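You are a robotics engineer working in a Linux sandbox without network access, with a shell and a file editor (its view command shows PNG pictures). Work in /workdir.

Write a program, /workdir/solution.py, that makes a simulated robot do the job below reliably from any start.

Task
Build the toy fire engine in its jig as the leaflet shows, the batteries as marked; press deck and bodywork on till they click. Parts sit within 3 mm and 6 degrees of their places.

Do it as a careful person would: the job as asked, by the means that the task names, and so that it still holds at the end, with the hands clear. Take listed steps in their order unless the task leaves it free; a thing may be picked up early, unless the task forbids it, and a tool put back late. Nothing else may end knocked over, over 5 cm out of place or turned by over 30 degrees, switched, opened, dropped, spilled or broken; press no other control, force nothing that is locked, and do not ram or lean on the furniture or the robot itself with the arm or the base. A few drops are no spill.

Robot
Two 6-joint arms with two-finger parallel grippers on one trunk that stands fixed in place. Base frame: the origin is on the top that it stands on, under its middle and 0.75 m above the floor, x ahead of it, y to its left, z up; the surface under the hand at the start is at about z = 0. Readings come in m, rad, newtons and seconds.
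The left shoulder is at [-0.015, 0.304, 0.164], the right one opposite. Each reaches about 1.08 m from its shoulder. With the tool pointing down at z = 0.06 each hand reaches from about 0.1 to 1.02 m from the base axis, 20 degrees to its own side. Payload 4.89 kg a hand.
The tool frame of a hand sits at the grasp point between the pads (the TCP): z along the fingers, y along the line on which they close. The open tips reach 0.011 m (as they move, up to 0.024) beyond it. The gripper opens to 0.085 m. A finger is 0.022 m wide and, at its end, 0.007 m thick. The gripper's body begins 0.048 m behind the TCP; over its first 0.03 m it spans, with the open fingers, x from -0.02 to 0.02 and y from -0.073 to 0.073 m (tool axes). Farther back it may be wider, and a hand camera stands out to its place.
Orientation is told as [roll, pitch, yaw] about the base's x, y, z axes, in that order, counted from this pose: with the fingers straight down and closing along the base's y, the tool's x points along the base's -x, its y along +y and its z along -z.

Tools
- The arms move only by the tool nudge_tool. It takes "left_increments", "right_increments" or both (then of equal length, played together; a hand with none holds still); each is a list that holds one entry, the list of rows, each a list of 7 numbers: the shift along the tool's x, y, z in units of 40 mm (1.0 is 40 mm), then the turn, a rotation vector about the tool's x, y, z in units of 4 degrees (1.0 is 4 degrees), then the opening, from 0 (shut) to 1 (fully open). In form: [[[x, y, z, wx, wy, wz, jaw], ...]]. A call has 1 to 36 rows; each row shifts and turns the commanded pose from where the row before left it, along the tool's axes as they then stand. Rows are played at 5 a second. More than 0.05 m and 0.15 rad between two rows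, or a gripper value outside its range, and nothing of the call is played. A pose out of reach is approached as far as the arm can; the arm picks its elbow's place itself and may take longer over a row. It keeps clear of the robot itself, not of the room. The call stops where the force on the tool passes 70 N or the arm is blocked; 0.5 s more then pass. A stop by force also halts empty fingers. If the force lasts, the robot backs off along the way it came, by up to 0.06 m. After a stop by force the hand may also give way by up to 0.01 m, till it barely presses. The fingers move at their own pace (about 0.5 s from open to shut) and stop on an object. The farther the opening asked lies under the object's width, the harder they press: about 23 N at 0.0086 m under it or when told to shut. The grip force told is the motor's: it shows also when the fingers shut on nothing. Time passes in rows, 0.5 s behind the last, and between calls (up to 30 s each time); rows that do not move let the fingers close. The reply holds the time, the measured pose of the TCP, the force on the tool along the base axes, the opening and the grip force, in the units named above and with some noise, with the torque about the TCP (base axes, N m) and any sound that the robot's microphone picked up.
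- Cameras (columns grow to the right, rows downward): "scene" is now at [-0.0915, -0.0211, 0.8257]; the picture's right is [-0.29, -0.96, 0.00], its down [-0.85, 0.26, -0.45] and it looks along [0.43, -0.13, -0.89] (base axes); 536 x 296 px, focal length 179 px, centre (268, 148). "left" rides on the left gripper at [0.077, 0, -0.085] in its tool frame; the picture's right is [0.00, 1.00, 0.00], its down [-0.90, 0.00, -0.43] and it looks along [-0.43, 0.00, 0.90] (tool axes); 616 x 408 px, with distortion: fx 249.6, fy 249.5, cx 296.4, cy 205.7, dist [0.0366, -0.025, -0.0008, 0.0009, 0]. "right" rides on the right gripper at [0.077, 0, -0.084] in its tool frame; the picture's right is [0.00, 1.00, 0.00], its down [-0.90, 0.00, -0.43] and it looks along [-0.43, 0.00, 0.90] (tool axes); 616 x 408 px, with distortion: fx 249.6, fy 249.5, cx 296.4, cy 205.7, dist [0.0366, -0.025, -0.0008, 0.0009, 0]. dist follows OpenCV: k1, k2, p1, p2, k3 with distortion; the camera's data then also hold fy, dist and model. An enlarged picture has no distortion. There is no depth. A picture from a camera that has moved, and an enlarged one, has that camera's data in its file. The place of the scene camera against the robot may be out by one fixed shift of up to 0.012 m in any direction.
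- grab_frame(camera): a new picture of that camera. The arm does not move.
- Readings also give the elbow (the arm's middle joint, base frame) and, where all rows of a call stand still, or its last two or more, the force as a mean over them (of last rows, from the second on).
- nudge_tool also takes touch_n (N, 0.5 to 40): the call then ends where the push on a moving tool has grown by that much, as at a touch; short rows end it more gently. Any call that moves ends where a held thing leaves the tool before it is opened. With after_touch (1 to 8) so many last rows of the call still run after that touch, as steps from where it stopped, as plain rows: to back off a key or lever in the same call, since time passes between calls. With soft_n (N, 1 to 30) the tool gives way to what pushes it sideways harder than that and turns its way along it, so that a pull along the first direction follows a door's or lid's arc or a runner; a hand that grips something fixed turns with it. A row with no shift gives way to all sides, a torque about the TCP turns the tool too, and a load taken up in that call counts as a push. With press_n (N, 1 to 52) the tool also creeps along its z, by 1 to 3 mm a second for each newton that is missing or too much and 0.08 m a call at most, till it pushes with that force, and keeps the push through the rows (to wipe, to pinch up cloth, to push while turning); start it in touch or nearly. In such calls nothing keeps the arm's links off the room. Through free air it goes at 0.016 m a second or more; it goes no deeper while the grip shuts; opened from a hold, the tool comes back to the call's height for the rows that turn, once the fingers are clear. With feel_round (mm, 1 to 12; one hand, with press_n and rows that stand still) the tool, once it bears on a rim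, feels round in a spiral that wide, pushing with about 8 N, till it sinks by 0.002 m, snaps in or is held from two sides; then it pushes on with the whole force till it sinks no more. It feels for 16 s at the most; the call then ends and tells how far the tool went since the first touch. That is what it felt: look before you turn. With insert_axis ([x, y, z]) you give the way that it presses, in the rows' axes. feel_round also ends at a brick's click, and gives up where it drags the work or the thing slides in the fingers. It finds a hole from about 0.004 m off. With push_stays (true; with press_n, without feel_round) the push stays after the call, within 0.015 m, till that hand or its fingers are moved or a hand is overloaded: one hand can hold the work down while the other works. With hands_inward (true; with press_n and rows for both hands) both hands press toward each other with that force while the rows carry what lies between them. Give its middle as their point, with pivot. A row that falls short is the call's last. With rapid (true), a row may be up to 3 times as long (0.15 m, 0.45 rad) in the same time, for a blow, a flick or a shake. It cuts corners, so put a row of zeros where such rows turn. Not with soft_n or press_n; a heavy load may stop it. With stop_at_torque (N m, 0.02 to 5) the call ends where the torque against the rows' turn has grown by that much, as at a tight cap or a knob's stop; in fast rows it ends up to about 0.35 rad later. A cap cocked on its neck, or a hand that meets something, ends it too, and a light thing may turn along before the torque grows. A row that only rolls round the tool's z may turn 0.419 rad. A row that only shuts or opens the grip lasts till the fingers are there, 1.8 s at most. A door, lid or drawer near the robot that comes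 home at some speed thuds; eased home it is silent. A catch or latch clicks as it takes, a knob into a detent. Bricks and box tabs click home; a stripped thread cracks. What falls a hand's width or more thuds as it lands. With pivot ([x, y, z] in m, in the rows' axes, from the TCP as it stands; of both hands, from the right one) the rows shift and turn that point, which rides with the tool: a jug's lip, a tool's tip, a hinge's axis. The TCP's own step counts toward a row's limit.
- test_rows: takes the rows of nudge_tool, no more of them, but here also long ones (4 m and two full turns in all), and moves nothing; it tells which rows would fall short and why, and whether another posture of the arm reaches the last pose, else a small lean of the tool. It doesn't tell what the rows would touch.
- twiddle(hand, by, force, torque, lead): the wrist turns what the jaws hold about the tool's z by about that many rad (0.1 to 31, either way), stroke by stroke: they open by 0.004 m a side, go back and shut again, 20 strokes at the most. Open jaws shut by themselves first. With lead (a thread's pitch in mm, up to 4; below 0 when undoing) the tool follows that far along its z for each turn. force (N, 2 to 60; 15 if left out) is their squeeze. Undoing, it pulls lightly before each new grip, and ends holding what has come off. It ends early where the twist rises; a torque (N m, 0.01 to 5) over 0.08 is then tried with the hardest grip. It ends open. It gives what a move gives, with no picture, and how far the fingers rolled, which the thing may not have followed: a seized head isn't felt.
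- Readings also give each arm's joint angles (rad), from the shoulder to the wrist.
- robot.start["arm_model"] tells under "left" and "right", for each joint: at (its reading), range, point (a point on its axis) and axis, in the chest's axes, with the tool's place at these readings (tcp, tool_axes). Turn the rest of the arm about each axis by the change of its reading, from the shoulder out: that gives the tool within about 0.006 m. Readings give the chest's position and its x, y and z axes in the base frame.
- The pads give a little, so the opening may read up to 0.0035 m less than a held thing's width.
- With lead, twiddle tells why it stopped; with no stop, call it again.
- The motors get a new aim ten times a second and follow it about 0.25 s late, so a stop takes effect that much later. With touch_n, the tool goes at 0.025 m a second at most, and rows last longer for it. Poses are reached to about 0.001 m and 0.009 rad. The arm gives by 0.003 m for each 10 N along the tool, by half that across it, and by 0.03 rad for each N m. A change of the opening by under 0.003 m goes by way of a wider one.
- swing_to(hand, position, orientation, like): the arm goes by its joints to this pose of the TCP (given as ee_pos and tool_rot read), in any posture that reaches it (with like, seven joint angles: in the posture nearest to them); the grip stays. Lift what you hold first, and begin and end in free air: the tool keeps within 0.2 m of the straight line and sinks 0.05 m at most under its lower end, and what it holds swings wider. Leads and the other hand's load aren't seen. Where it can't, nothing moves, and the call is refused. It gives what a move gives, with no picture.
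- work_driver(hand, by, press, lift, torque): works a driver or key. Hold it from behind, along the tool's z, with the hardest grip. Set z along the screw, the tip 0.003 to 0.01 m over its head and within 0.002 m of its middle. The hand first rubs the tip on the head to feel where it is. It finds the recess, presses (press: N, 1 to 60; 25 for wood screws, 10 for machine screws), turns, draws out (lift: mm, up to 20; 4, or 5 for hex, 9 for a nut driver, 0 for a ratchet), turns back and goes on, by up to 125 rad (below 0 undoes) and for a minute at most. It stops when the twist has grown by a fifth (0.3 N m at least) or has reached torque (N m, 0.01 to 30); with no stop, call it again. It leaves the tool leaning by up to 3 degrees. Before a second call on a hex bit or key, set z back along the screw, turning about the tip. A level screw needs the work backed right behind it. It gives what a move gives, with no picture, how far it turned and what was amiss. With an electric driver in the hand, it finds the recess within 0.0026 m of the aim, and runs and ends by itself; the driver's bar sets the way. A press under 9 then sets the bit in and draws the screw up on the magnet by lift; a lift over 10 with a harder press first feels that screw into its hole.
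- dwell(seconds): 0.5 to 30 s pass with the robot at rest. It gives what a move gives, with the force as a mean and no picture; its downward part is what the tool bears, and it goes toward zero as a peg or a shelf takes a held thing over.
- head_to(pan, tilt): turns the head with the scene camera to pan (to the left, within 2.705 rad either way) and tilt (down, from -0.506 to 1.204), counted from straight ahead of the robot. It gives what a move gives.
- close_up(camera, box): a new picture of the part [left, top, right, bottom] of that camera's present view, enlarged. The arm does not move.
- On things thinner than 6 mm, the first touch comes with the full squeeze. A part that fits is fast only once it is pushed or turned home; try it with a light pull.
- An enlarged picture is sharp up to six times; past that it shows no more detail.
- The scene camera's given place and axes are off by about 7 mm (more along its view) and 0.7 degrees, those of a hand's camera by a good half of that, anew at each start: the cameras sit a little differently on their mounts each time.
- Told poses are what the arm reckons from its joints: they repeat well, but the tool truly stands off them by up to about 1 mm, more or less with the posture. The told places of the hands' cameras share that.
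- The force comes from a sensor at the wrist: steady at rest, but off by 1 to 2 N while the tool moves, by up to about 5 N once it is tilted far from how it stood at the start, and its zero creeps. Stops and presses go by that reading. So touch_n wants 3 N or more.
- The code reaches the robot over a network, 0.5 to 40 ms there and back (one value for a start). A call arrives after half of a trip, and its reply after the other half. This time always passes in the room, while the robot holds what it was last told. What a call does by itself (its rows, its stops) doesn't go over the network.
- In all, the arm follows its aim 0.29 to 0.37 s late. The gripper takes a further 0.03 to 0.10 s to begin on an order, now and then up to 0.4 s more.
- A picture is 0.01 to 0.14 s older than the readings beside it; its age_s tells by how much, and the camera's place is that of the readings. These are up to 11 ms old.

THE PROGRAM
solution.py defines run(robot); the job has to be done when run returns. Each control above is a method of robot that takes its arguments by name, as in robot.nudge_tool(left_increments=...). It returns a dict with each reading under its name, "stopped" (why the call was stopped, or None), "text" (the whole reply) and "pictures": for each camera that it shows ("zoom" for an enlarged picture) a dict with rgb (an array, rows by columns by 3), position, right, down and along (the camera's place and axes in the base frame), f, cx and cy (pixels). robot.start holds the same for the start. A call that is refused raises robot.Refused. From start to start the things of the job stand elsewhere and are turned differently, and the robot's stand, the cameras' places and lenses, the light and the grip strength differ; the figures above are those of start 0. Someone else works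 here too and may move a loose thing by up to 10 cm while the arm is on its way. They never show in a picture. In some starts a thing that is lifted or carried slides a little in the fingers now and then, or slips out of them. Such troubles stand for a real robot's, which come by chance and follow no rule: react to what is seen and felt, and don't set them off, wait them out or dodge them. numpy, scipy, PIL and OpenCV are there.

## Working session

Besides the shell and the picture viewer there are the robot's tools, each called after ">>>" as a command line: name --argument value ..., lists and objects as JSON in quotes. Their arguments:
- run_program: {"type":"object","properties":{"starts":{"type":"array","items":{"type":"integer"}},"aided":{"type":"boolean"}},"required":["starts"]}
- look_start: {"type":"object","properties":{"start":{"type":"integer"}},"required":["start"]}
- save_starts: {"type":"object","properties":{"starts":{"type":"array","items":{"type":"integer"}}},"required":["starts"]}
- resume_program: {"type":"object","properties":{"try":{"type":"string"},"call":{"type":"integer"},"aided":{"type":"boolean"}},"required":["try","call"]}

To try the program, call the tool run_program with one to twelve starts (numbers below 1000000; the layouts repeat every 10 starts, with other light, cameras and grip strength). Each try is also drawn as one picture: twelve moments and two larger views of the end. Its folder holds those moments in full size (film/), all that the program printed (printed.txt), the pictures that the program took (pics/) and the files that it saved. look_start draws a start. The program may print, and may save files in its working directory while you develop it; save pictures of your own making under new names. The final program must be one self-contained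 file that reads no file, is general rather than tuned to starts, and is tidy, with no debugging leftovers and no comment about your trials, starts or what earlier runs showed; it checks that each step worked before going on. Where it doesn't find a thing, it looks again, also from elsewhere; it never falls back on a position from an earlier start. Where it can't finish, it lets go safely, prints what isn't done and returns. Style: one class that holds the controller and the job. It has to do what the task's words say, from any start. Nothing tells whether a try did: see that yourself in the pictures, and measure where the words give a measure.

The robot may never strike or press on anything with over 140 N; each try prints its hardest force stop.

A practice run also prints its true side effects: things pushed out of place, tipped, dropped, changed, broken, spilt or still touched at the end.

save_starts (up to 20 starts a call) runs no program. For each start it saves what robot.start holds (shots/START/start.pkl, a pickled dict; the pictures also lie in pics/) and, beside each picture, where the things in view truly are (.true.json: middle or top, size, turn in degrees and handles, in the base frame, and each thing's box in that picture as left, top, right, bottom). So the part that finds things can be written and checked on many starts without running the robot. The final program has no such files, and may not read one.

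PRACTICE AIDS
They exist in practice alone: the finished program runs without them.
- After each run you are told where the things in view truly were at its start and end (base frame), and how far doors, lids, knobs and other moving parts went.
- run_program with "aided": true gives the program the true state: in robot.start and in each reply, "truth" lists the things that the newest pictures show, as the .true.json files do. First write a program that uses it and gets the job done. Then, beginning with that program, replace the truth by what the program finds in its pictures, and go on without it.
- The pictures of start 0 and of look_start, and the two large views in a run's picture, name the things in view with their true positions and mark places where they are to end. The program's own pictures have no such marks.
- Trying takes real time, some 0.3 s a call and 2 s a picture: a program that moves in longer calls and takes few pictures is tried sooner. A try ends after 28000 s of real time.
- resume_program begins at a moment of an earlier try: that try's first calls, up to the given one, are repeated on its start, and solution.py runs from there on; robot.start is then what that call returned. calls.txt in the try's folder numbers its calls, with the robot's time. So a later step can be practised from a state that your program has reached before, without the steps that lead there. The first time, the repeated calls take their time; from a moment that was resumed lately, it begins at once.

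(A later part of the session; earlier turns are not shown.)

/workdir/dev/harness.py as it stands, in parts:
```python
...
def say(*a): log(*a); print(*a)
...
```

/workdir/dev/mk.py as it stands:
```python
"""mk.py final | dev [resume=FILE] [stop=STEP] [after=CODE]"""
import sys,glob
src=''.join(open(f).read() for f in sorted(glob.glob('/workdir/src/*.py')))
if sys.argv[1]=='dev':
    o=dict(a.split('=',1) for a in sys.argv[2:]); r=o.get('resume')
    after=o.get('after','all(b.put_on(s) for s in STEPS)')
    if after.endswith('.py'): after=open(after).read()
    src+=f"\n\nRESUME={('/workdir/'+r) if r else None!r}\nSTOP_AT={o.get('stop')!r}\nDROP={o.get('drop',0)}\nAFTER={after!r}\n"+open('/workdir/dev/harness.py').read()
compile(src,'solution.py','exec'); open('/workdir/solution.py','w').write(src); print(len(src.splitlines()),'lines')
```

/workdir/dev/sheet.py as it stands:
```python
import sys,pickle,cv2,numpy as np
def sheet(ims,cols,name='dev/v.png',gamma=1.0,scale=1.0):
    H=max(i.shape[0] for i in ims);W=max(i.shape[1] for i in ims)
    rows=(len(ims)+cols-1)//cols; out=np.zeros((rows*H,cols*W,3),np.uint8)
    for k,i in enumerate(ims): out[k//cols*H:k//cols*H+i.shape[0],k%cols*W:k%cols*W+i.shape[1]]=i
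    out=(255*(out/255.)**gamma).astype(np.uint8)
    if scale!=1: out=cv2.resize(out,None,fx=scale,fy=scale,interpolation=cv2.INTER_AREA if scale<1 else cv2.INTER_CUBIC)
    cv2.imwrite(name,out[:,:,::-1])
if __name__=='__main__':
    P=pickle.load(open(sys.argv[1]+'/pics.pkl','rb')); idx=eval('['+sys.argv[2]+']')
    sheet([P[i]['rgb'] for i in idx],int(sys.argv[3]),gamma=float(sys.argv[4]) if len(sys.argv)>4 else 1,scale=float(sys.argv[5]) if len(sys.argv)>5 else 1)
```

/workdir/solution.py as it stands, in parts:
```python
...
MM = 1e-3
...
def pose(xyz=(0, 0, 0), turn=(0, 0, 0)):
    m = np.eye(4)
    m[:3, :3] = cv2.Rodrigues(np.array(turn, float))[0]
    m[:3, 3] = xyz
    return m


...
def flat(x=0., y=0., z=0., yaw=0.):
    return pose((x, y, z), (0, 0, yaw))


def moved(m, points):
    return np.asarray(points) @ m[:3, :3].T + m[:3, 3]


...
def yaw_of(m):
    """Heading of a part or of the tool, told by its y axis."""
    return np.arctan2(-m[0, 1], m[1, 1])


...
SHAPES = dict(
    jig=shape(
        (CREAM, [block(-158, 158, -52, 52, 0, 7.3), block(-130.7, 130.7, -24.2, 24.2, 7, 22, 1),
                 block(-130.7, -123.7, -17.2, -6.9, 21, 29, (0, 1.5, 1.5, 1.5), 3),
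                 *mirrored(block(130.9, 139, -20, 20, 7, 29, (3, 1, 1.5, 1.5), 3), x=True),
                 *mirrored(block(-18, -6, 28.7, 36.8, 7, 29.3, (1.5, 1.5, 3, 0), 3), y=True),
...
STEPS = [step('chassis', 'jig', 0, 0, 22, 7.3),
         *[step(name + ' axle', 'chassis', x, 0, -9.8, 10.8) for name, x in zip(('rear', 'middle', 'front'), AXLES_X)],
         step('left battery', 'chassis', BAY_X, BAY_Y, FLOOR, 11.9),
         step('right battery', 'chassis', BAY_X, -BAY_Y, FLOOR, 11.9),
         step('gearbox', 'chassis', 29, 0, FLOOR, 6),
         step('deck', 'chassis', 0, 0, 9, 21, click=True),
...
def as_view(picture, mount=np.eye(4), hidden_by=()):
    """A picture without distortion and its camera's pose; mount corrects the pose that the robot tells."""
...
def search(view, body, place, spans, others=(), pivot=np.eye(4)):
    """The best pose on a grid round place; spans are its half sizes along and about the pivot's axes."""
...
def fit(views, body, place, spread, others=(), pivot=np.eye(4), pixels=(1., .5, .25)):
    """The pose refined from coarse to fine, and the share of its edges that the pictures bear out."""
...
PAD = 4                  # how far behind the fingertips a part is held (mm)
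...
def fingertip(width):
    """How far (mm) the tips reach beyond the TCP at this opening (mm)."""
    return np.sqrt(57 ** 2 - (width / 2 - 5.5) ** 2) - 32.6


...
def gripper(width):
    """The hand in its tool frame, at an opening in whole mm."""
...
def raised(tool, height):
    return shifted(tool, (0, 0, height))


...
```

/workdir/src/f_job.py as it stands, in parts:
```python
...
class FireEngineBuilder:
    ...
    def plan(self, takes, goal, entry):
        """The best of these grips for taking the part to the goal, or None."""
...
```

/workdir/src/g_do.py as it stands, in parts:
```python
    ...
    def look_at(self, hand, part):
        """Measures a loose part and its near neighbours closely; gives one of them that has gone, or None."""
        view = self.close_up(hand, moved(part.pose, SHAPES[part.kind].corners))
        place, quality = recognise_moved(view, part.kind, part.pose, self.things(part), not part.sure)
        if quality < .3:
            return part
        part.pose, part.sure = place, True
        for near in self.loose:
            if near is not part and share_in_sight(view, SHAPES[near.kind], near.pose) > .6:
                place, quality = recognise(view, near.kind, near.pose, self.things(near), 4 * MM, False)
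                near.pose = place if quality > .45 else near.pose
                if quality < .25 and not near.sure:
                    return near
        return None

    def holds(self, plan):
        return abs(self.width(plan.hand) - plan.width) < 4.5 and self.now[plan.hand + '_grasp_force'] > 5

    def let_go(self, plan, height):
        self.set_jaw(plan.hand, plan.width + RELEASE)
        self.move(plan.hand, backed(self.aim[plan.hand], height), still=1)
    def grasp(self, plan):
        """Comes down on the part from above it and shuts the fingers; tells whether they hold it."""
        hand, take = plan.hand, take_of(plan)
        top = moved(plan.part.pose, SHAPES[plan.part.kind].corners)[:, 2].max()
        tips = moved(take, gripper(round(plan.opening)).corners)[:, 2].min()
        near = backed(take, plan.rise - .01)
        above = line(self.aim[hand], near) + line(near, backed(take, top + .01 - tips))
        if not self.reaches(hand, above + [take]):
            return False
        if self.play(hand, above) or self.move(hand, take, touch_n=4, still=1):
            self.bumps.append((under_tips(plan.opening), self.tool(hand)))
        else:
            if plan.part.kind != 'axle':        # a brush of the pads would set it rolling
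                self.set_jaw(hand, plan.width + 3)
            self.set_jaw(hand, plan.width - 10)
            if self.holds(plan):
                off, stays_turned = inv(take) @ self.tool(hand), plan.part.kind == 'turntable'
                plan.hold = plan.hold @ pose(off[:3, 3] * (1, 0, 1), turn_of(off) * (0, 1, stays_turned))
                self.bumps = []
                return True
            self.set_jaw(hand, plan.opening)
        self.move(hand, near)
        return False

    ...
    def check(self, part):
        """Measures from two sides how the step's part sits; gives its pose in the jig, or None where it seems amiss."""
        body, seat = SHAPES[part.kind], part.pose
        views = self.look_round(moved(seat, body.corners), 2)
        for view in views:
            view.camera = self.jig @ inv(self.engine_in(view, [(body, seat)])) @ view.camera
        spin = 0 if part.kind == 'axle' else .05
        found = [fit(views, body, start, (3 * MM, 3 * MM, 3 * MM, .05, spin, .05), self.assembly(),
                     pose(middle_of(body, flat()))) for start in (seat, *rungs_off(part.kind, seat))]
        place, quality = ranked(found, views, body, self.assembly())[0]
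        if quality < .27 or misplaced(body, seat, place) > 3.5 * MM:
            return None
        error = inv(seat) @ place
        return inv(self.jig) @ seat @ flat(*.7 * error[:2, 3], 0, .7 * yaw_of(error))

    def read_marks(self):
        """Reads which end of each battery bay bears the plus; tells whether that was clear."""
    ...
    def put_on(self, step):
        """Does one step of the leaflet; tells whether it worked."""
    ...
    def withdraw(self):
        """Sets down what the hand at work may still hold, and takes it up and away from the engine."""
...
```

```bash
cd /workdir; for f in $(ls runs/0[34]*_start*/log.txt); do grep -B4 "TRUE held turntable" $f | grep -E "turntable" | sed 's/^ *//' | tr '\n' '|' | sed "s#^#$(echo $f | cut -d/ -f2) #" | sed 's/turntable //g' | cut -c1-330; echo; done | grep -v '^$' | tail -70
```

```text
030_start160 fit 417 d [-0.7, -0.1, -0.0] [0.0, 0.2, 0.0] q 0.46|fit 417 d [0.1, -0.2, -1.2] [0.0, -0.0, 0.1] q 0.52|TRUE held [-0.4, -0.2, -0.8] yaw 0.5 tilt 0|
030_start161 fit 385 d [-0.4, -0.2, 0.0] [0.0, 0.3, -0.0] q 0.55|fit 385 d [-0.0, -0.2, -0.5] [0.1, 0.0, -0.0] q 0.56|TRUE held [-0.8, -0.3, 0.1] yaw 0.4 tilt 1|
030_start162 fit 386 d [-1.2, 0.5, 0.0] [0.0, 0.1, 0.0] q 0.46|fit 386 d [-0.6, 0.4, -1.0] [0.0, 0.0, 3.3] q 0.41|TRUE held [0.5, 0.2, -1.2] yaw 0.0 tilt 0|
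030_start163 fit 416 d [-0.0, -0.7, 0.0] [-0.0, 0.5, 0.0] q 0.47|fit 416 d [0.2, -0.7, -0.3] [0.0, -0.0, -0.1] q 0.47|TRUE held [0.3, 0.2, -0.4] yaw -0.4 tilt 0|
030_start164 fit 393 d [-0.3, -0.2, 0.0] [-0.0, 0.0, -0.0] q 0.52|fit 393 d [-0.3, -0.2, 0.1] [-0.0, 0.0, -2.9] q 0.51|TRUE held [0.3, 0.3, 0.2] yaw 0.3 tilt 0|
030_start165 fit 415 d [-0.6, 0.3, -0.0] [-0.0, 0.5, -0.0] q 0.51|fit 415 d [0.0, 0.3, -0.6] [0.0, 0.0, -0.0] q 0.52|TRUE held [0.1, 0.0, -0.3] yaw -0.0 tilt 0|
030_start166 fit 383 d [-0.6, -0.2, -0.0] [-0.0, 0.4, 0.0] q 0.51|fit 383 d [0.0, -0.1, -0.8] [0.0, 0.0, -0.1] q 0.54|TRUE held [-0.3, 0.6, 0.1] yaw 0.1 tilt 0|
030_start167 fit 425 d [0.9, -0.6, -0.0] [0.0, -0.4, -0.0] q 0.48|fit 425 d [0.2, -0.5, 1.0] [-0.1, 0.0, -1.9] q 0.50|TRUE held [0.4, 0.2, 0.5] yaw 0.3 tilt 0|
030_start168 fit 428 d [1.6, 0.1, -0.0] [0.0, 0.0, -0.0] q 0.42|fit 428 d [0.5, 0.2, 1.5] [0.0, 0.0, 2.0] q 0.46|TRUE held [-0.4, 0.2, 1.7] yaw 2.1 tilt 1|
030_start169 fit 461 d [-0.4, 0.3, -0.0] [-0.0, 0.2, 0.0] q 0.48|fit 461 d [-0.2, 0.3, -0.4] [-0.1, -0.0, 0.1] q 0.47|TRUE held [-0.4, 0.2, -0.0] yaw -0.2 tilt 0|
033_start170 fit 370 d [0.3, -0.2, 0.0] [0.0, 0.1, 0.0] q 0.55|fit 370 d [0.3, -0.2, 0.1] [0.0, -0.0, 0.0] q 0.54|TRUE held [0.3, -0.7, 0.2] yaw 0.3 tilt 0|
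033_start171 fit 386 d [1.9, -0.0, 0.0] [0.0, -0.2, -0.0] q 0.46|fit 386 d [0.4, -0.1, 1.9] [0.0, 0.0, -0.1] q 0.50|TRUE held [0.7, 0.7, 1.8] yaw 0.2 tilt 2|
033_start172 fit 369 d [0.1, -0.1, -0.0] [0.0, -0.0, -0.0] q 0.48|fit 369 d [-0.1, -0.1, 0.2] [0.0, -0.0, -0.4] q 0.48|TRUE held [-0.6, 0.2, -0.8] yaw 0.1 tilt 0|
033_start173 fit 581 d [0.1, -0.3, 0.0] [-0.0, 0.5, 0.0] q 0.51|fit 581 d [0.2, -0.3, -0.2] [0.0, 0.0, 0.3] q 0.50|TRUE held [0.1, -0.4, 0.0] yaw 0.5 tilt 0|
033_start174 fit 423 d [-0.2, -0.5, -0.0] [0.0, -0.1, -0.0] q 0.52|fit 423 d [-0.2, -0.4, 0.1] [-0.0, 0.0, -2.8] q 0.51|TRUE held [-0.7, -0.2, -0.4] yaw 0.1 tilt 0|
033_start175 fit 358 d [-0.4, 0.0, -0.0] [0.0, -0.0, 0.0] q 0.04|fit 358 d [-0.3, -0.2, -5.2] [-0.0, 0.0, -11.7] q 0.46|slid 358 [0.3, 0.0, -5.2] [0.0, -0.0, -11.7]|TRUE held [-0.9, 0.7, -3.7] yaw -11.3 tilt 0|
033_start176 fit 422 d [-0.3, 0.0, 0.0] [0.0, 0.4, -0.0] q 0.52|fit 422 d [0.0, -0.0, -0.5] [-0.0, 0.0, 0.1] q 0.53|TRUE held [-0.1, 0.1, 0.3] yaw 0.3 tilt 0|
033_start178 fit 410 d [-0.1, -0.2, 0.0] [0.0, 0.3, 0.0] q 0.53|fit 410 d [0.1, -0.2, -0.3] [0.0, 0.0, 0.3] q 0.53|TRUE held [0.2, 0.1, -0.4] yaw -0.3 tilt 0|
033_start179 fit 376 d [-0.3, -0.0, -0.0] [0.0, -0.3, -0.0] q 0.48|fit 376 d [-0.4, 0.0, 0.2] [-0.0, 0.0, -2.4] q 0.47|TRUE held [0.3, -0.2, -0.1] yaw 0.1 tilt 0|
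035_start180 fit 388 d [-0.4, -0.1, -0.0] [-0.0, 0.4, 0.0] q 0.49|fit 388 d [0.2, -0.0, -0.7] [0.0, -0.0, 0.6] q 0.52|TRUE held [-0.2, 0.1, -0.4] yaw 0.3 tilt 0|
035_start181 fit 570 d [0.9, 0.1, 0.0] [-0.0, 0.3, 0.0] q 0.54|fit 570 d [0.6, 0.1, 0.4] [0.0, 0.0, 0.0] q 0.50|TRUE held [0.2, -0.3, 0.2] yaw 0.3 tilt 0|
035_start182 fit 396 d [-0.3, -0.1, 0.0] [-0.0, 0.1, 0.0] q 0.49|fit 396 d [-0.3, -0.1, -0.1] [-0.0, 0.0, 0.2] q 0.49|TRUE held [-0.2, -0.4, -0.2] yaw -0.1 tilt 0|
035_start183 fit 437 d [0.9, 0.3, -0.0] [0.0, 0.4, 0.0] q 0.39|fit 437 d [-0.1, 0.2, 1.8] [-0.0, -0.0, 1.7] q 0.50|slid 437 [-0.2, 0.1, 0.0] [-0.0, -0.0, 1.7]|TRUE held [-0.2, -0.4, 1.4] yaw 1.0 tilt 0|
035_start184 fit 402 d [-0.2, 0.1, 0.0] [0.0, -0.1, -0.0] q 0.52|fit 402 d [-0.3, 0.1, 0.1] [0.0, 0.0, -1.9] q 0.51|TRUE held [-0.1, 0.1, -0.6] yaw 0.1 tilt 0|
035_start185 fit 358 d [-1.3, 0.0, -0.0] [-0.0, 0.6, 0.0] q 0.47|fit 358 d [-0.2, 0.0, -1.0] [-0.0, -0.0, -0.2] q 0.49|TRUE held [-0.1, -0.2, -0.3] yaw 0.1 tilt 0|fit 366 d [-1.4, 0.1, -0.0] [-0.0, 0.5, -0.0] q 0.45|fit 366 d [-0.1, 0.1, -1.3] [0.0, 0.0, -0.0] q 0.49|TRUE held [-0.3, -0.6, 0.1] yaw 0.1 tilt 0|fit 374 d [-1.1, 0.
035_start186 fit 388 d [-0.2, -0.1, 0.0] [-0.0, 0.4, 0.0] q 0.54|fit 388 d [0.1, -0.0, -0.4] [0.0, -0.0, -0.0] q 0.54|TRUE held [-0.6, -0.9, 0.2] yaw -0.0 tilt 0|
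035_start187 fit 401 d [0.2, 0.1, 0.0] [-0.0, -0.3, 0.0] q 0.52|fit 401 d [-0.3, 0.1, 0.6] [-0.0, 0.0, -0.1] q 0.54|TRUE held [-1.2, 0.2, -0.3] yaw -0.0 tilt 0|
035_start188 fit 445 d [-0.2, -0.0, -0.0] [0.0, 0.3, 0.0] q 0.54|fit 445 d [0.1, 0.0, -0.4] [0.0, 0.0, 0.2] q 0.55|TRUE held [-0.1, -0.1, -0.2] yaw 0.2 tilt 0|
035_start189 fit 369 d [-0.2, -0.2, -0.0] [-0.0, 0.2, 0.0] q 0.49|fit 369 d [-0.1, -0.2, -0.3] [-0.0, -0.0, -0.1] q 0.49|TRUE held [0.5, 0.4, -0.5] yaw 0.1 tilt 0|
041_start210 fit 388 d [-0.1, -0.5, -0.0] [0.0, 0.5, 0.0] q 0.49|fit 388 d [0.3, -0.6, -0.5] [0.0, -0.0, 0.1] q 0.51|TRUE held [0.2, 0.1, -0.8] yaw 0.2 tilt 0|
041_start211 fit 461 d [-1.2, -0.4, -0.0] [0.0, 0.5, 0.0] q 0.43|fit 461 d [-0.1, -0.4, -1.5] [0.0, -0.0, 0.5] q 0.46|TRUE held [-0.1, 0.3, -0.9] yaw 0.2 tilt 0|
041_start212 fit 347 d [-0.4, -0.1, 0.0] [0.0, 0.1, -0.0] q 0.48|fit 347 d [-0.3, -0.1, -0.3] [0.0, -0.0, -0.3] q 0.48|TRUE held [-1.0, 0.1, -0.7] yaw 0.2 tilt 0|
041_start213 fit 360 d [0.1, -0.2, 0.0] [-0.0, 0.1, 0.0] q 0.56|fit 360 d [0.1, -0.2, 0.0] [0.0, 0.0, 0.9] q 0.55|TRUE held [0.1, -0.3, -0.4] yaw -0.0 tilt 0|
041_start214 fit 375 d [-0.0, 0.1, 0.0] [0.0, -0.1, -0.0] q 0.55|fit 375 d [-0.2, 0.1, 0.2] [-0.0, 0.0, -0.2] q 0.55|TRUE held [0.2, -0.2, 0.2] yaw -0.2 tilt 0|
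041_start215 fit 453 d [-1.5, -0.6, -0.0] [0.0, 0.5, -0.0] q 0.42|fit 453 d [-0.2, -0.7, -1.2] [-0.1, 0.0, -1.3] q 0.42|TRUE held [-0.7, -0.0, -0.1] yaw -0.3 tilt 0|fit 461 d [-0.7, -0.5, -0.0] [0.0, 0.5, -0.0] q 0.45|fit 461 d [0.0, -0.6, -0.8] [0.0, 0.0, -0.3] q 0.47|TRUE held [-1.0, 0.1, -0.8] yaw -0.5 tilt 0|
041_start216 fit 391 d [1.0, 0.1, 0.0] [-0.0, 0.3, -0.0] q 0.56|fit 391 d [0.7, 0.1, 0.3] [0.0, -0.0, -0.0] q 0.51|TRUE held [0.3, -0.0, -0.5] yaw -0.1 tilt 0|
041_start217 fit 396 d [-0.0, 0.2, -0.0] [0.0, -0.2, -0.0] q 0.53|fit 396 d [-0.2, 0.2, 0.3] [0.0, 0.0, -0.2] q 0.54|TRUE held [-0.5, 0.9, 0.2] yaw -0.3 tilt 0|
041_start218 fit 439 d [-0.3, 0.1, 0.0] [-0.0, 0.4, 0.0] q 0.51|fit 439 d [0.0, 0.1, -0.6] [-0.0, -0.0, 0.2] q 0.53|TRUE held [-0.3, -0.1, -0.2] yaw -0.0 tilt 0|
041_start219 fit 357 d [-0.3, 0.0, -0.0] [-0.0, 0.3, 0.0] q 0.45|fit 357 d [-0.1, 0.0, -0.5] [-0.1, -0.0, -0.2] q 0.45|TRUE held [-0.1, 0.2, -0.8] yaw -0.1 tilt 0|
046_start215 fit 371 d [-1.4, -0.7, -0.0] [0.0, 0.5, -0.0] q 0.39|fit 371 d [-0.1, -0.7, -1.3] [-0.1, 0.0, -1.5] q 0.41|TRUE held [-1.0, 0.4, -0.1] yaw -0.1 tilt 0|
046_start224 fit 476 d [0.1, 0.0, 0.0] [-0.0, -0.0, 0.0] q 0.50|fit 476 d [-0.2, 0.0, 0.4] [-0.1, 0.0, -3.4] q 0.49|TRUE held [-0.5, 0.2, 0.1] yaw 0.2 tilt 0|
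046_start230 fit 388 d [-0.3, -0.4, -0.0] [0.0, 0.4, 0.0] q 0.47|fit 388 d [0.3, -0.4, -0.8] [0.1, 0.0, 0.6] q 0.51|TRUE held [0.6, -0.3, -0.4] yaw 0.3 tilt 0|
046_start231 fit 371 d [-0.3, 0.1, -0.0] [0.0, 0.4, 0.0] q 0.52|fit 371 d [0.2, 0.1, -0.6] [-0.0, 0.0, 0.3] q 0.54|TRUE held [-0.2, -0.4, -0.4] yaw 0.1 tilt 0|
046_start232 fit 347 d [-0.1, -0.1, -0.0] [0.0, -0.0, -0.0] q 0.48|fit 347 d [-0.1, -0.1, -0.0] [0.0, -0.0, -0.3] q 0.48|TRUE held [0.2, -0.5, -1.0] yaw 0.1 tilt 0|
046_start233 fit 391 d [-0.3, -0.2, 0.0] [-0.0, 0.3, 0.0] q 0.53|fit 391 d [-0.1, -0.2, -0.3] [-0.0, 0.0, -0.3] q 0.52|TRUE held [-0.8, -0.1, -0.7] yaw 0.2 tilt 0|
046_start234 fit 392 d [-0.2, -0.2, -0.0] [0.0, -0.1, -0.0] q 0.54|fit 392 d [-0.2, -0.2, 0.1] [-0.0, 0.0, -2.3] q 0.52|TRUE held [-1.0, 0.3, 0.1] yaw 0.3 tilt 0|
046_start235 fit 397 d [-0.3, 0.2, -0.0] [0.0, 0.2, -0.0] q 0.51|fit 397 d [-0.0, 0.2, -0.2] [-0.0, 0.0, -2.1] q 0.54|TRUE held [-0.6, -0.4, -0.1] yaw -2.0 tilt 0|
046_start236 fit 415 d [0.5, -0.4, -0.0] [0.0, 0.2, -0.0] q 0.53|fit 415 d [0.4, -0.4, 0.1] [0.0, -0.0, -0.1] q 0.52|TRUE held [0.1, -0.3, 0.1] yaw 0.2 tilt 0|
046_start237 fit 403 d [-0.3, -0.0, -0.0] [-0.0, -0.0, -0.0] q 0.53|fit 403 d [-0.3, -0.1, 0.1] [-0.0, 0.0, -2.5] q 0.52|TRUE held [0.0, -0.6, -0.7] yaw -0.0 tilt 0|
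046_start238 fit 372 d [-0.6, -0.1, -0.0] [0.0, 0.4, 0.0] q 0.53|fit 372 d [0.0, -0.2, -0.7] [-0.0, -0.0, 0.1] q 0.55|TRUE held [0.1, -0.2, -0.3] yaw 0.0 tilt 0|
046_start239 fit 366 d [0.1, -0.4, -0.0] [-0.0, 0.3, 0.0] q 0.45|fit 366 d [0.2, -0.4, -0.3] [-0.0, -0.0, 0.0] q 0.44|TRUE held [0.1, -0.1, -0.7] yaw 0.4 tilt 0|
```

```bash
cd /workdir; sed -n 405,448p runs/047_start245/calls.txt | tr '\n' ';'; ls runs/047_start245/pics | tail -50 | tr '\n' ' '; sed -n 312,500p solution.py
```

```text
405 598.2 s test_rows;406 603.4 s nudge_tool;407 603.5 s close_up;408 603.7 s test_rows;409 604.8 s nudge_tool;410 606.5 s nudge_tool;411 607.6 s nudge_tool;412 608.6 s nudge_tool;413 608.7 s test_rows;414 612.4 s nudge_tool;415 612.4 s close_up;416 614.5 s nudge_tool;417 615.6 s nudge_tool;418 617.7 s nudge_tool;419 620.5 s nudge_tool;420 621.5 s nudge_tool;421 622.7 s nudge_tool;422 622.8 s test_rows;423 624.0 s nudge_tool;424 624.1 s close_up;425 624.1 s test_rows;426 626.2 s nudge_tool;427 626.2 s close_up;428 627.5 s test_rows;429 631.8 s nudge_tool;430 631.8 s close_up;431 640.6 s test_rows;432 641.7 s nudge_tool;433 643.3 s nudge_tool;434 644.3 s nudge_tool;435 645.4 s nudge_tool;436 645.6 s test_rows;437 648.2 s nudge_tool;438 649.3 s nudge_tool;439 649.3 s test_rows;440 653.2 s nudge_tool;441 653.2 s grab_frame;442 653.5 s test_rows;443 655.4 s nudge_tool;444 655.4 s grab_frame;445 655.7 s test_rows;446 657.5 s nudge_tool;447 657.6 s grab_frame;448 664.0 s test_rows;391_zoom.json 391_zoom.png 395_zoom.json 395_zoom.png 398_zoom.json 398_zoom.png 406_zoom.json 406_zoom.png 416_zoom.json 416_zoom.png 419_zoom.json 419_zoom.png 422_zoom.json 422_zoom.png 430_zoom.json 430_zoom.png 441_zoom.json 441_zoom.png 444_zoom.json 444_zoom.png 447_zoom.json 447_zoom.png 455_zoom.json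 455_zoom.png 465_zoom.json 465_zoom.png 468_zoom.json 468_zoom.png 471_zoom.json 471_zoom.png 483_left.json 483_left.png 486_left.json 486_left.png 489_left.json 489_left.png 492_zoom.json 492_zoom.png 495_zoom.json 495_zoom.png 498_zoom.json 498_zoom.png 502_zoom.json 502_zoom.png 510_zoom.json 510_zoom.png 518_zoom.json 518_zoom.png 521_zoom.json 521_zoom.png 
def tone(rgb):
    """Brightness and two hues on a log scale, so that steps do not depend on exposure or colour cast."""
    mix = np.array([[.33, 1.4, 0], [.34, -1.4, -.7], [.33, 0, .7]], np.float32)
    return np.log(np.asarray(rgb, np.float32) + 16) @ mix


def as_view(picture, mount=np.eye(4), hidden_by=()):
    """A picture without distortion and its camera's pose; mount corrects the pose that the robot tells."""
    rgb, f = np.asarray(picture['rgb']), picture['f']
    centre = np.array([picture['cx'], picture['cy']]) - .5
    if picture.get('dist') is not None:
        lens, pinhole = (np.array([[f, 0, centre[0]], [0, fy, centre[1]], [0, 0, 1]])
                         for fy in (picture.get('fy', f), f))
        maps = cv2.initUndistortRectifyMap(lens, np.array(picture['dist']), None, pinhole, rgb.shape[1::-1],
                                           cv2.CV_32FC1)
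        rgb = cv2.remap(rgb, *maps, cv2.INTER_LINEAR, borderMode=cv2.BORDER_REPLICATE)
    u, _, v = np.linalg.svd(np.array([picture['right'], picture['down'], picture['along']]).T)
    told = pose(picture['position'])
    told[:3, :3] = u @ v
    return Record(rgb=rgb, tone=cv2.GaussianBlur(tone(rgb), (0, 0), .7), f=f, centre=centre, told=told,
                  size=np.array(rgb.shape[1::-1]), camera=told @ mount, hidden_by=list(hidden_by))


def coarser(view, place, pixel):
    """The view shrunk till a pixel spans so many mm at place; never enlarged."""
    scale = norm(place[:3, 3] - view.camera[:3, 3]) / view.f / (pixel * MM)
    if scale > .9:
        return view
    small = cv2.resize(view.rgb, None, fx=scale, fy=scale, interpolation=cv2.INTER_AREA)
    return Record(**dict(vars(view), rgb=small, tone=cv2.GaussianBlur(tone(small), (0, 0), .6), f=view.f * scale,
                         centre=(view.centre + .5) * scale - .5, size=np.array(small.shape[1::-1])))


def project(view, points):
    seen = moved(inv(view.camera), points)
    return view.f * seen[..., :2] / np.maximum(seen[..., 2:], 1e-3) + view.centre


def in_frame(view, pixels, border=3):
    return ((pixels >= border) & (pixels <= view.size - 1 - border)).all(-1)


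def cast(view, scene, pixels):
    """Depth and expected colour at these pixels, in a scene of (shape, pose) on the mat."""
    rays = np.column_stack([(pixels - view.centre) / view.f, np.ones(len(pixels))])
    depth = np.full(len(rays), np.inf)
    colour = np.tile(np.array(MAT, float), (len(rays), 1))
    for body, place in scene:
        local = inv(place) @ view.camera
        way = rays @ local[:3, :3].T
        for solid in body.solids:
            seen = (solid.corners - local[:3, 3]) @ local[:3, :3]
            seen = seen[:, :2] / np.maximum(seen[:, 2:], 1e-3)
            near = np.flatnonzero(((rays[:, :2] >= seen.min(0)) & (rays[:, :2] <= seen.max(0))).all(1))
            if not len(near):
                continue
            normals = solid.planes[:, :3]
            slope = way[near] @ normals.T + 1e-12
            t = -(normals @ local[:3, 3] + solid.planes[:, 3]) / slope
            entry = np.where(slope < 0, t, -1)
            face, entry = entry.argmax(1), entry.max(1)
            hit = (entry > 0) & (entry < np.where(slope > 0, t, np.inf).min(1)) & (entry < depth[near])
            depth[near[hit]] = entry[hit]
            shade = .55 + .45 * np.clip(normals[face[hit]] @ place[2, :3], -.3, 1)
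            colour[near[hit]] = np.outer(shade, solid.colour)
    return depth, colour


def visible_edges(view, body, place, others=(), spacing=4.):
    """Points on the edges that the camera should see, each with its direction and its expected colour step."""
    a, b = body.edges.transpose(1, 0, 2)
    facing = np.einsum('ekj,ej->ek', body.flanks, moved(inv(place), view.camera[:3, 3]) - a) > 0
    sharp = body.flanks.prod(1).sum(1) < .92
    a, b = body.edges[(facing[:, 0] != facing[:, 1]) | (sharp & facing.all(1))].transpose(1, 0, 2)
    span = project(view, moved(place, b)) - project(view, moved(place, a))
    length = norm(span, axis=1) + 1e-9
    count = np.clip(np.round(length / spacing), 1, 300).astype(int)
    of = np.repeat(np.arange(len(a)), count)
    along = (np.arange(len(of)) - (np.cumsum(count) - count)[of] + .5) / count[of]
    points = a[of] + (b - a)[of] * along[:, None]
    pixels = project(view, moved(place, points))
    depth = moved(inv(view.camera) @ place, points)[:, 2]
    inside = (depth > .03) & in_frame(view, pixels)
    of, points, pixels, depth = of[inside], points[inside], pixels[inside], depth[inside]
    across = (span / length[:, None])[of] @ QUARTER
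    nearest, colour = cast(view, [(body, place), *others],
                           np.concatenate([pixels + k * across for k in (-.8, 0, .8)]))
    nearest = np.minimum(nearest.reshape(3, -1)[1], cast(view, view.hidden_by, pixels)[0])
    colour = tone(colour).reshape(3, -1, 3)
    step = colour[2] - colour[0]
    contrast = norm(step, axis=1)
    weight = np.minimum(1, length / count / spacing)[of] * np.minimum(1, contrast / .5)
    keep = (nearest > depth - .3 * MM) & (contrast > .15)
    ways = np.array([(1, 1, 1), (-.8, .8, .8)])[:1 + (body.solids[0].colour == GLOSS), None]
    return Record(points=points[keep], across=across[keep], weight=weight[keep],
                  steps=ways * step[keep] / contrast[keep, None])


def edge_profiles(view, edges, place, reach):
    """How strongly the picture steps as expected, at each whole pixel from -reach to reach across the edges."""
    line = (project(view, moved(place, edges.points))[:, None]
            + np.arange(-reach - 1, reach + 2)[:, None] * edges.across[:, None])
    total = sum(cv2.remap(view.tone, (line + k * edges.across[:, None] @ QUARTER).astype(np.float32), None,
                          cv2.INTER_LINEAR, borderMode=cv2.BORDER_REPLICATE) for k in (-1.5, 0, 1.5))
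    return np.einsum('nkc,snc->snk', total[:, 2:] - total[:, :-2], edges.steps).max(0) / 3


def edge_offsets(view, edges, place, reach):
    """For each edge point, how far off (pixels) the matching step lies and how clear it is (0 to 1)."""
    g = edge_profiles(view, edges, place, reach + 1)
    offsets = np.arange(-reach, reach + 1)
    left, mid, right = g[:, :-2], g[:, 1:-1], g[:, 2:]
    clear = np.where((mid >= left) & (mid > right) & (mid > .04), mid / (np.abs(mid) + .15), 0)
    at = np.arange(len(g)), (clear * np.exp(-(offsets / reach) ** 2)).argmax(1)
    fraction = .5 * (left - right)[at] / np.minimum((left - 2 * mid + right)[at], -1e-6)
    return offsets[at[1]] + np.clip(fraction, -1, 1), clear[at]


def edge_slopes(view, edges, place, frame):
    """Pixels that each edge point moves across its edge, for a shift along or a turn about the frame's axes."""
    seen, frame = moved(inv(view.camera) @ place, edges.points), inv(view.camera) @ frame
    g = np.column_stack([edges.across, -(edges.across * seen[:, :2]).sum(1) / seen[:, 2]]) * view.f / seen[:, 2:]
    return np.hstack([g @ frame[:3, :3], np.cross(seen - frame[:3, 3], g) @ frame[:3, :3]])


def search(view, body, place, spans, others=(), pivot=np.eye(4)):
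    """The best pose on a grid round place; spans are its half sizes along and about the pivot's axes."""
    view = coarser(view, place, 1.)
    edges = visible_edges(view, body, place, others)
    if len(edges.weight) < 8:
        return place
    slopes = edge_slopes(view, edges, place, place @ pivot)
    travel = np.abs(slopes).max(0) * spans
    steps = np.array(list(itertools.product(*[span * np.linspace(-1, 1, 2 * min(int(pixels / 1.5), 10) + 1)
                                              if pixels >= 1.5 else [0.] for span, pixels in zip(spans, travel)])))
    reach = int(travel.sum()) + 2
    g = np.maximum(edge_profiles(view, edges, place, reach), 0)
    g = cv2.blur(g / (g + .15), (3, 1)) * edges.weight[:, None]
    score = sum(row[np.round(steps @ slope).astype(int) + reach] for row, slope in zip(g, slopes))
    return place @ pivot @ twist(steps[np.argmax(score)]) @ inv(pivot)


def robust_step(slopes, offsets, weight, reach, spread, so_far):
    """Least squares that ignores stray edges and keeps within the spread of where the fit began."""
    step, stiff = np.zeros(len(spread)), np.diag(1 / (np.array(spread, float) + 1e-7) ** 2)
    for _ in range(5):
        w = weight / (1 + ((offsets - slopes @ step) / (.6 * reach)) ** 2) ** 2
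        step = np.linalg.solve(slopes.T @ (slopes * w[:, None]) + 4 * stiff,
                               slopes.T @ (w * offsets) - 4 * stiff @ so_far)
    return step


def fit(views, body, place, spread, others=(), pivot=np.eye(4), pixels=(1., .5, .25)):
    """The pose refined from coarse to fine, and the share of its edges that the pictures bear out."""
    so_far, shares = np.zeros(6), []
    for pixel in pixels:
        levels = [coarser(view, place, pixel) for view in views]
        levels = [(level, visible_edges(level, body, place, others)) for level in levels]
        levels = [(level, edges) for level, edges in levels if len(edges.weight) >= 8]
        if not levels:
            return place, 0.
        for reach in (3, 2, 2):
            found = [(*edge_offsets(level, edges, place, reach), edge_slopes(level, edges, place, place @ pivot),
                      edges.weight) for level, edges in levels]
            offsets, clear, slopes, weight = map(np.concatenate, zip(*found))
            step = robust_step(slopes, offsets, weight * clear, reach, spread, so_far)
            so_far += step
            place = place @ pivot @ twist(step) @ inv(pivot)
        shares.append(np.average(clear * np.exp(-(offsets - slopes @ step) ** 2 / 2), weights=weight))
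    return place, float(np.mean(shares))


def share_in_sight(view, body, place):
    points = moved(place, body.outline)
    pixels = project(view, points)
    clear = cast(view, view.hidden_by, pixels)[0] > moved(inv(view.camera), points)[:, 2]
    return np.mean(in_frame(view, pixels) & clear)


def sighted(view, body, place):
    """Like fit, for a camera that is not yet calibrated: it may sit well off along its line of sight."""
    starts = [search(view, body, shifted(place, far * view.camera[:3, 2]), (.018, .018, 0, 0, 0, .04))
              for far in (0, .012, -.012)]
    return max((fit([view], body, start, (.01, .01, .01, .02, .02, .03), pixels=(2, 1, .5)) for start in starts),
               key=lambda entry: entry[1])


def solve_mount(seen, jig, doubt):
```

```bash
cd /workdir; sed -n 1357,1372p solution.py; sed -n 636,650p solution.py; cat dev/env.py 2>/dev/null | head -20; cat > dev/disc.py <<'EOF'
import sys,glob,re,pickle,numpy as np
sys.path.insert(0,'/workdir')
from final_v4 import *
from multiprocessing import Pool
def cases():
    out=[]
    for f in sorted(glob.glob('/workdir/runs/0[34]*_start*/log.txt')):
        L=open(f).read().split('\n')
        for i,l in enumerate(L):
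            if 'TRUE held turntable' in l:
                n=[int(m.group(1)) for q in L[i-6:i] for m in [re.match(r'\s*fit (\d+) turntable',q)] if m]
                if n and glob.glob(f[:-7]+'pic_%03d.pkl'%n[-1]): out.append((f[:-7]+'pic_%03d.pkl'%n[-1],float(l.split('yaw')[1].split()[0])))
    return out
def load(f):
    d=pickle.load(open(f,'rb')); view=as_view(d['pic'],d['mount'],[(gripper(round(d['width'])),d['tool'])])
    others=[(SHAPES[p.kind],d['jig']@p.pose) for p in d['built'].values()]
    st=[s for s in STEPS if s.name=='turntable'][0]
    held=raised(d['jig']@d['built']['tank'].pose@st.seat,.021)
    return d,view,others,held
def one(c):
    f,true=c; d,view,others,held=load(f); body=SHAPES['turntable']; tool=d['tool']
    pads=inv(held)@flat(*moved(tool,(0,0,(fingertip(38)-PAD)*MM)),yaw_of(tool))
    start=search(view,body,held,(0,0,12*MM,0,0,.35),others,pads)
    Y=lambda m:np.degrees(yaw_of(inv(held)@m))
    sp=(.3*MM,.3*MM,4*MM,.005,0,.049)
    a,qa=fit([view],body,start,sp,others,pads)
    res=[Y(start),Y(a),qa]
    for s in (.1,.3):
        b,qb=fit([view],body,a,(.5*MM,.5*MM,2*MM,.005,0,s),others,pose()); res+=[Y(b),qb]
    return f.split('/')[3],true,res
if __name__=='__main__':
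    with Pool(4) as p: R=p.map(one,cases())
    for n,t,r in R: print(n,'true %5.1f'%t,' '.join('%6.2f'%x for x in r))
    for k in (1,3,5): e=np.array([r[k]-t for _,t,r in R]); print(k,e.mean().round(2),e.std().round(2),np.abs(e).max().round(2))
EOF
time python dev/disc.py
```

```text
    def close_up(self, hand, points, border=25 * MM):
        """An enlarged picture of these points and what is round them."""
        whole = self.lens[hand]
        size, mount = np.array(whole['rgb'].shape[1::-1]), self.mount.get(hand, flat())
        lens = Record(camera=self.tool(hand) @ CAMERA @ mount, f=whole['f'], centre=(whole['cx'], whole['cy']))
        pixels = np.clip(project(lens, points), 0, size)
        margin = border * lens.f / norm(points.mean(0) - lens.camera[:3, 3])
        half = size / 2 * np.clip(((np.ptp(pixels, axis=0) + 2 * margin) / size).max(), 1 / 6, .98)
        middle = np.clip((pixels.min(0) + pixels.max(0)) / 2, half, size - half)
        picture = self.call('close_up', camera=hand, box=[*map(float, (*middle - half, *middle + half))])
        view = as_view(picture['pictures']['zoom'], mount, [(gripper(round(self.width(hand))), self.tool(hand))])
        view.hand = hand
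        return view

    def take_stand(self, hand, goal):
        """Takes the open hand to a viewpoint if it has room there; tells whether it got there."""
        best[norm(points - points[at], axis=-1) < .45 * length] = 0
    return found


def ranked(found, views, body, others):
    """Several (pose, quality) of a thing, first the one that accounts for the most edges in the pictures; in
    doubt, an upright one."""
    def evidence(place, quality):
        amount = sum(visible_edges(view, body, place, others).weight.sum() for view in views)
        return quality + max(quality - .3, 0) * amount * (1.2 if place[2, 2] > .8 else 1)

    return sorted(found, key=lambda entry: -evidence(*entry))


def rungs_off(kind, place):
import sys,pickle,glob,time; sys.path.insert(0,'/workdir/dev')
from sheet import sheet
_src=''.join(open(_f).read() for _f in sorted(glob.glob('/workdir/src/*.py'))); open('/workdir/dev/_all.py','w').write(_src); exec(compile(_src,'/workdir/dev/_all.py','exec'))
NAMES={'chassis':'chassis','wheel axle':'axle','drive gearbox':'gearbox','penlight battery':'battery','bench seat':'seat','hose reel':'reel','deck':'deck','cab':'cab','light bar':'lightbar','tank body':'tank','turntable':'turntable','ladder':'ladder'}
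def true_pose(t):
    k=NAMES[t['name']]; m=flat(t['centre'][0],t['centre'][1],{'battery':.005}.get(k,0),np.radians(t['yaw']))
    return k,(m@flat(-.003) if k=='deck' else m)
def draw(p,S,W,gamma=.7,scale=1,others=(),im=None,col=(255,0,255)):
    if im is None: im=(255*(p.rgb/255.)**gamma).astype(np.uint8); im=cv2.resize(im,None,fx=scale,fy=scale,interpolation=cv2.INTER_CUBIC)
    e=visible_edges(p,S,W,others,3/scale)
    for a in np.round((project(p,moved(W,e.points))+.5)*scale-.5).astype(int): im[a[1],a[0]]=col
    return im
030_start160 true   0.5   0.00   0.14   0.52   0.21   0.53   0.21   0.53
030_start161 true   0.4  -0.00  -0.15   0.56  -0.17   0.57  -0.17   0.57
030_start162 true   0.0   5.01   2.98   0.41   0.44   0.49   0.28   0.49
030_start163 true  -0.4   0.00  -0.42   0.46  -0.34   0.51  -0.33   0.52
030_start164 true   0.3  -5.01  -2.78   0.49  -0.41   0.53  -0.34   0.53
030_start165 true  -0.0   0.00  -0.07   0.53  -0.11   0.53  -0.11   0.53
030_start166 true   0.1   0.00  -0.07   0.54  -0.11   0.54  -0.11   0.54
030_start167 true   0.3  -5.01  -0.55   0.51  -0.20   0.54  -0.19   0.54
030_start168 true   2.1   5.01   3.31   0.46   2.85   0.50   2.67   0.50
030_start169 true  -0.2  -0.00   0.25   0.49   0.37   0.49   0.41   0.49
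033_start170 true   0.3   0.00   0.07   0.56   0.05   0.55   0.05   0.55
033_start171 true   0.2   0.00  -0.21   0.51  -0.16   0.52  -0.15   0.52
033_start172 true   0.1   0.00  -0.37   0.48  -0.40   0.48  -0.44   0.48
033_start173 true   0.5   0.00   0.29   0.50   0.41   0.51   0.41   0.52
033_start174 true   0.1  -5.01  -2.53   0.49  -0.29   0.55  -0.22   0.55
033_start175 true -11.3 -13.37 -12.24   0.44 -10.88   0.50 -10.82   0.50
033_start176 true   0.3   0.00   0.09   0.52  -0.19   0.53  -0.23   0.53
033_start178 true  -0.3  -0.00   0.38   0.54   0.46   0.54   0.46   0.54
033_start179 true   0.1  -5.01  -2.80   0.47  -1.48   0.49  -1.40   0.48
035_start180 true   0.3  -0.00   0.56   0.50   0.45   0.52  -1.29   0.52
035_start181 true   0.3  -0.00   0.40   0.51   0.26   0.54   0.26   0.54
035_start182 true  -0.1   0.00   0.38   0.49   0.47   0.49   0.50   0.49
035_start183 true   1.0   4.01   1.55   0.49   1.36   0.50   1.36   0.50
035_start184 true   0.1  -5.01  -2.67   0.48  -0.40   0.53  -0.28   0.53
035_start185 true   0.1  -5.01  -1.76   0.44  -0.65   0.49  -0.42   0.49
035_start185 true   0.1   0.00  -0.56   0.44  -0.41   0.48  -0.40   0.48
035_start185 true   0.0  -0.00  -0.78   0.43  -0.80   0.47  -0.80   0.47
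035_start185 true  -0.1  -0.00   0.01   0.48   0.07   0.49   0.09   0.49
035_start186 true  -0.0  -0.00  -0.06   0.52  -0.13   0.54  -0.13   0.54
035_start187 true  -0.0   5.01   2.27   0.53   0.17   0.54   0.06   0.54
035_start188 true   0.2  -0.00   0.26   0.55   0.35   0.55   0.35   0.55
035_start189 true   0.1  -0.00  -0.15   0.50  -0.04   0.50  -0.03   0.50
041_start210 true   0.2  -0.00   0.19   0.52  -0.54   0.55  -0.55   0.55
041_start211 true   0.2   0.00   0.19   0.45  -0.80   0.49  -0.81   0.49
041_start212 true   0.2  -0.00  -0.20   0.48  -0.26   0.48  -0.28   0.48
041_start213 true  -0.0   4.01   1.05   0.54   0.03   0.56   0.01   0.56
041_start214 true  -0.2  -4.01  -0.91   0.54  -0.15   0.56  -0.13   0.56
041_start215 true  -0.3  -5.01  -4.12   0.32  -0.56   0.46  -0.38   0.47
041_start215 true  -0.5 -10.03  -9.68   0.30  -0.63   0.46  -0.23   0.49
041_start216 true  -0.1  -0.00   0.02   0.53   0.00   0.56  -0.00   0.56
041_start217 true  -0.3   0.00  -0.16   0.53  -0.21   0.54  -0.21   0.54
041_start218 true  -0.0  -0.00   0.01   0.52  -0.01   0.53  -0.01   0.53
041_start219 true  -0.1  -0.00  -0.20   0.44  -0.12   0.45  -0.12   0.45
046_start215 true  -0.1  -6.68  -1.37   0.43  -0.45   0.50  -0.29   0.50
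046_start224 true   0.2  -5.01  -2.65   0.49  -0.31   0.51  -0.29   0.51
046_start230 true   0.3   0.00  -0.21   0.54   0.67   0.54   0.71   0.54
046_start231 true   0.1   0.00   0.35   0.55   0.38   0.55   0.39   0.55
046_start232 true   0.1  -5.01  -2.06   0.47  -0.18   0.49  -0.23   0.48
046_start233 true   0.2   4.01   0.68   0.52   0.27   0.54   0.30   0.54
046_start234 true   0.3   5.01   1.60   0.46  -0.35   0.54  -0.36   0.54
046_start235 true  -2.0   0.00  -1.76   0.52  -2.21   0.55  -2.21   0.55
046_start236 true   0.2   0.00   0.19   0.55   0.26   0.56   0.26   0.56
046_start237 true  -0.0  -5.01  -3.11   0.50  -0.21   0.53  -0.13   0.53
046_start238 true   0.0   0.00   0.15   0.55   0.11   0.56   0.11   0.56
046_start239 true   0.4  -5.01  -4.99   0.38  -0.30   0.45  -0.06   0.46
1 -0.66 1.85 9.18
3 -0.16 0.44 1.58
5 -0.17 0.47 1.59
real	0m6.059s
user	0m10.252s
sys	0m0.175s
```

```bash
cd /workdir; python - <<'EOF'
p='src/g_do.py'; s=open(p).read()
old="""        else:
            return None
        plan.hold = inv(held) @ tool
"""
new="""        else:
            return None
        if disc:        # the long ladder magnifies every degree that it is turned
            turned, clear = fit([view], body, slid, (.5 * MM, .5 * MM, 2 * MM, .005, 0, .1), others)
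            held = held @ flat(yaw=yaw_of(inv(held) @ turned) * (clear > max(quality, .35)))
        plan.hold = inv(held) @ tool
"""
assert s.count(old)==1; s=s.replace(old,new)
old="""        error = inv(seat) @ place
        return inv(self.jig) @ seat @ flat(*.7 * error[:2, 3], 0, .7 * yaw_of(error))
"""
new="""        error = inv(seat) @ place
        share = .5 if part.kind == 'turntable' else .7      # the play of the ladder's holes takes up the rest
        return inv(self.jig) @ seat @ flat(*.7 * error[:2, 3], 0, share * yaw_of(error))
"""
assert s.count(old)==1; s=s.replace(old,new)
open(p,'w').write(s)
EOF
ls runs/046_start235/state*; grep -n "^== " runs/046_start235/log.txt | tail -4; grep -n "^== " runs/046_start231/log.txt | tail -4
cat > /tmp/after.py <<'EOF'
tt=[s for s in STEPS if s.name=='turntable'][0]
_lu=b.line_up
def lu(plan):
    put=_lu(plan)
    if plan.part.kind=='turntable' and put is not None:
        c=put@inv(plan.hold); put=c@flat(yaw=np.radians(4))@plan.hold
    return put
b.line_up=lu
all(b.put_on(s) for s in STEPS); b.withdraw()
r=b.robot.grab_frame(camera='scene')
say([(t['name'],t['centre'],t['yaw']) for t in r['truth'] if t['name'] in('tank body','turntable','ladder','cab')])
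EOF
```

```text
runs/046_start235/state_052.pkl
runs/046_start235/state_088.pkl
runs/046_start235/state_109.pkl
runs/046_start235/state_132.pkl
runs/046_start235/state_181.pkl
runs/046_start235/state_206.pkl
runs/046_start235/state_228.pkl
runs/046_start235/state_250.pkl
runs/046_start235/state_273.pkl
runs/046_start235/state_295.pkl
runs/046_start235/state_317.pkl
runs/046_start235/state_340.pkl
runs/046_start235/state_363.pkl
runs/046_start235/state_386.pkl
runs/046_start235/state_409.pkl
runs/046_start235/state_431.pkl
565:== cab (call 363, t 529, wall 821)
597:== turntable (call 386, t 563, wall 869)
628:== lightbar (call 409, t 597, wall 922)
658:== ladder (call 431, t 625, wall 964)
523:== cab (call 334, t 492, wall 759)
554:== turntable (call 357, t 529, wall 809)
590:== lightbar (call 382, t 565, wall 859)
644:== ladder (call 428, t 642, wall 963)
```

```bash
cd /workdir; python dev/mk.py dev resume=runs/046_start231/state_357.pkl after=/tmp/after.py
```

```text
2123 lines
```

>>> resume_program --try "046_start231" --call 357 --aided true

```text
start 231: the program ran to its end; ended at 529 s after 0 calls; force stops 0; side effects: none; picture: runs/049_start231/film.png
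truly, at the start (base frame, m): chassis middle [0.243, 0.03, 0.015], turned -92.0 degrees; wheel axle middle [0.407, 0.214, 0.022], turned 132.0 degrees; wheel axle middle [0.065, -0.119, 0.022], turned 117.0 degrees; wheel axle middle [0.164, -0.221, 0.022], turned -177.0 degrees; drive gearbox middle [0.365, -0.238, 0.011], turned -97.0 degrees; penlight battery middle [0.439, -0.085, 0.012], turned 2.0 degrees; penlight battery middle [0.441, -0.131, 0.012], turned 2.0 degrees; bench seat middle [0.164, -0.115, 0.017], turned -45.0 degrees; hose reel middle [0.321, -0.098, 0.01], turned -9.0 degrees; hose reel middle [0.342, -0.382, 0.01], turned 64.0 degrees; deck middle [0.171, -0.688, 0.018], turned -48.0 degrees; cab middle [0.353, -0.702, 0.029], turned 52.0 degrees; tank body middle [0.365, -0.492, 0.029], turned 92.0 degrees; turntable middle [0.404, -0.345, 0.012], turned 131.0 degrees; ladder middle [0.48, -0.621, 0.006], turned -68.0 degrees; battery rest middle [0.44, -0.108, 0.004], turned -88.0 degrees
truly, at the end (base frame, m): chassis middle [0.275, -0.279, 0.037], turned -90.0 degrees; wheel axle middle [0.275, -0.238, 0.034], turned 90.0 degrees; wheel axle middle [0.275, -0.166, 0.034], turned 90.0 degrees; wheel axle middle [0.275, -0.379, 0.034], turned 90.0 degrees; drive gearbox middle [0.276, -0.309, 0.037], turned -90.0 degrees; penlight battery middle [0.261, -0.203, 0.033], turned 90.0 degrees; penlight battery middle [0.289, -0.202, 0.033], turned -90.0 degrees; bench seat middle [0.275, -0.368, 0.076], turned -90.0 degrees; hose reel middle [0.289, -0.169, 0.062], turned -70.0 degrees; hose reel middle [0.26, -0.169, 0.062], turned 34.0 degrees; deck middle [0.275, -0.282, 0.049], turned -90.0 degrees; cab middle [0.275, -0.378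, 0.081], turned -90.0 degrees; light bar middle [0.12, -0.03, 0.008], turned 30.0 degrees; tank body middle [0.275, -0.272, 0.081], turned -90.0 degrees; turntable middle [0.404, -0.345, 0.012], turned 131.0 degrees; ladder middle [0.48, -0.621, 0.006], turned -68.0 degrees
last):
  File "solution.py", line 2120, in run
    exec(AFTER,dict(globals(),b=b))
    ~~~~^^^^^^^^^^^^^^^^^^^^^^^^^^^
  File "<string>", line 9, in <module>
  File "<string>", line 9, in <genexpr>
  File "solution.py", line 2110, in put_on
    log(f'== {step.name} (call {CUR.n}, t {s.now["t"]:.0f}, wall {time.time()-s.t0:.0f})'); s.keep()
                                                                                            ~~~~~~^^
  File "solution.py", line 2107, in keep
    pickle.dump(d,open(f'state_{CUR.n:03d}.pkl','wb'))
    ~~~~~~~~~~~^^^^^^^^^^^^^^^^^^^^^^^^^^^^^^^^^^^^^^^
_pickle.PicklingError: Can't pickle <function lu at 0x7f3c9a126f20>: import of module '<run_path>' failed

calls 357 t 529.3 wall 0
```

```bash
cd /workdir; cat > /tmp/after.py <<'EOF'
_lu=type(b).line_up
def lu(s,plan):
    put=_lu(s,plan)
    if plan.part.kind=='turntable' and put is not None:
        c=put@inv(plan.hold); put=c@flat(yaw=np.radians(4))@plan.hold
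    return put
type(b).line_up=lu
all(b.put_on(s) for s in STEPS); b.withdraw()
r=b.robot.grab_frame(camera='scene')
say([(t['name'],t['centre'],t['yaw']) for t in r['truth'] if t['name'] in('tank body','turntable','ladder','cab')])
EOF
python dev/mk.py dev resume=runs/046_start231/state_357.pkl after=/tmp/after.py
```

```text
2123 lines
```

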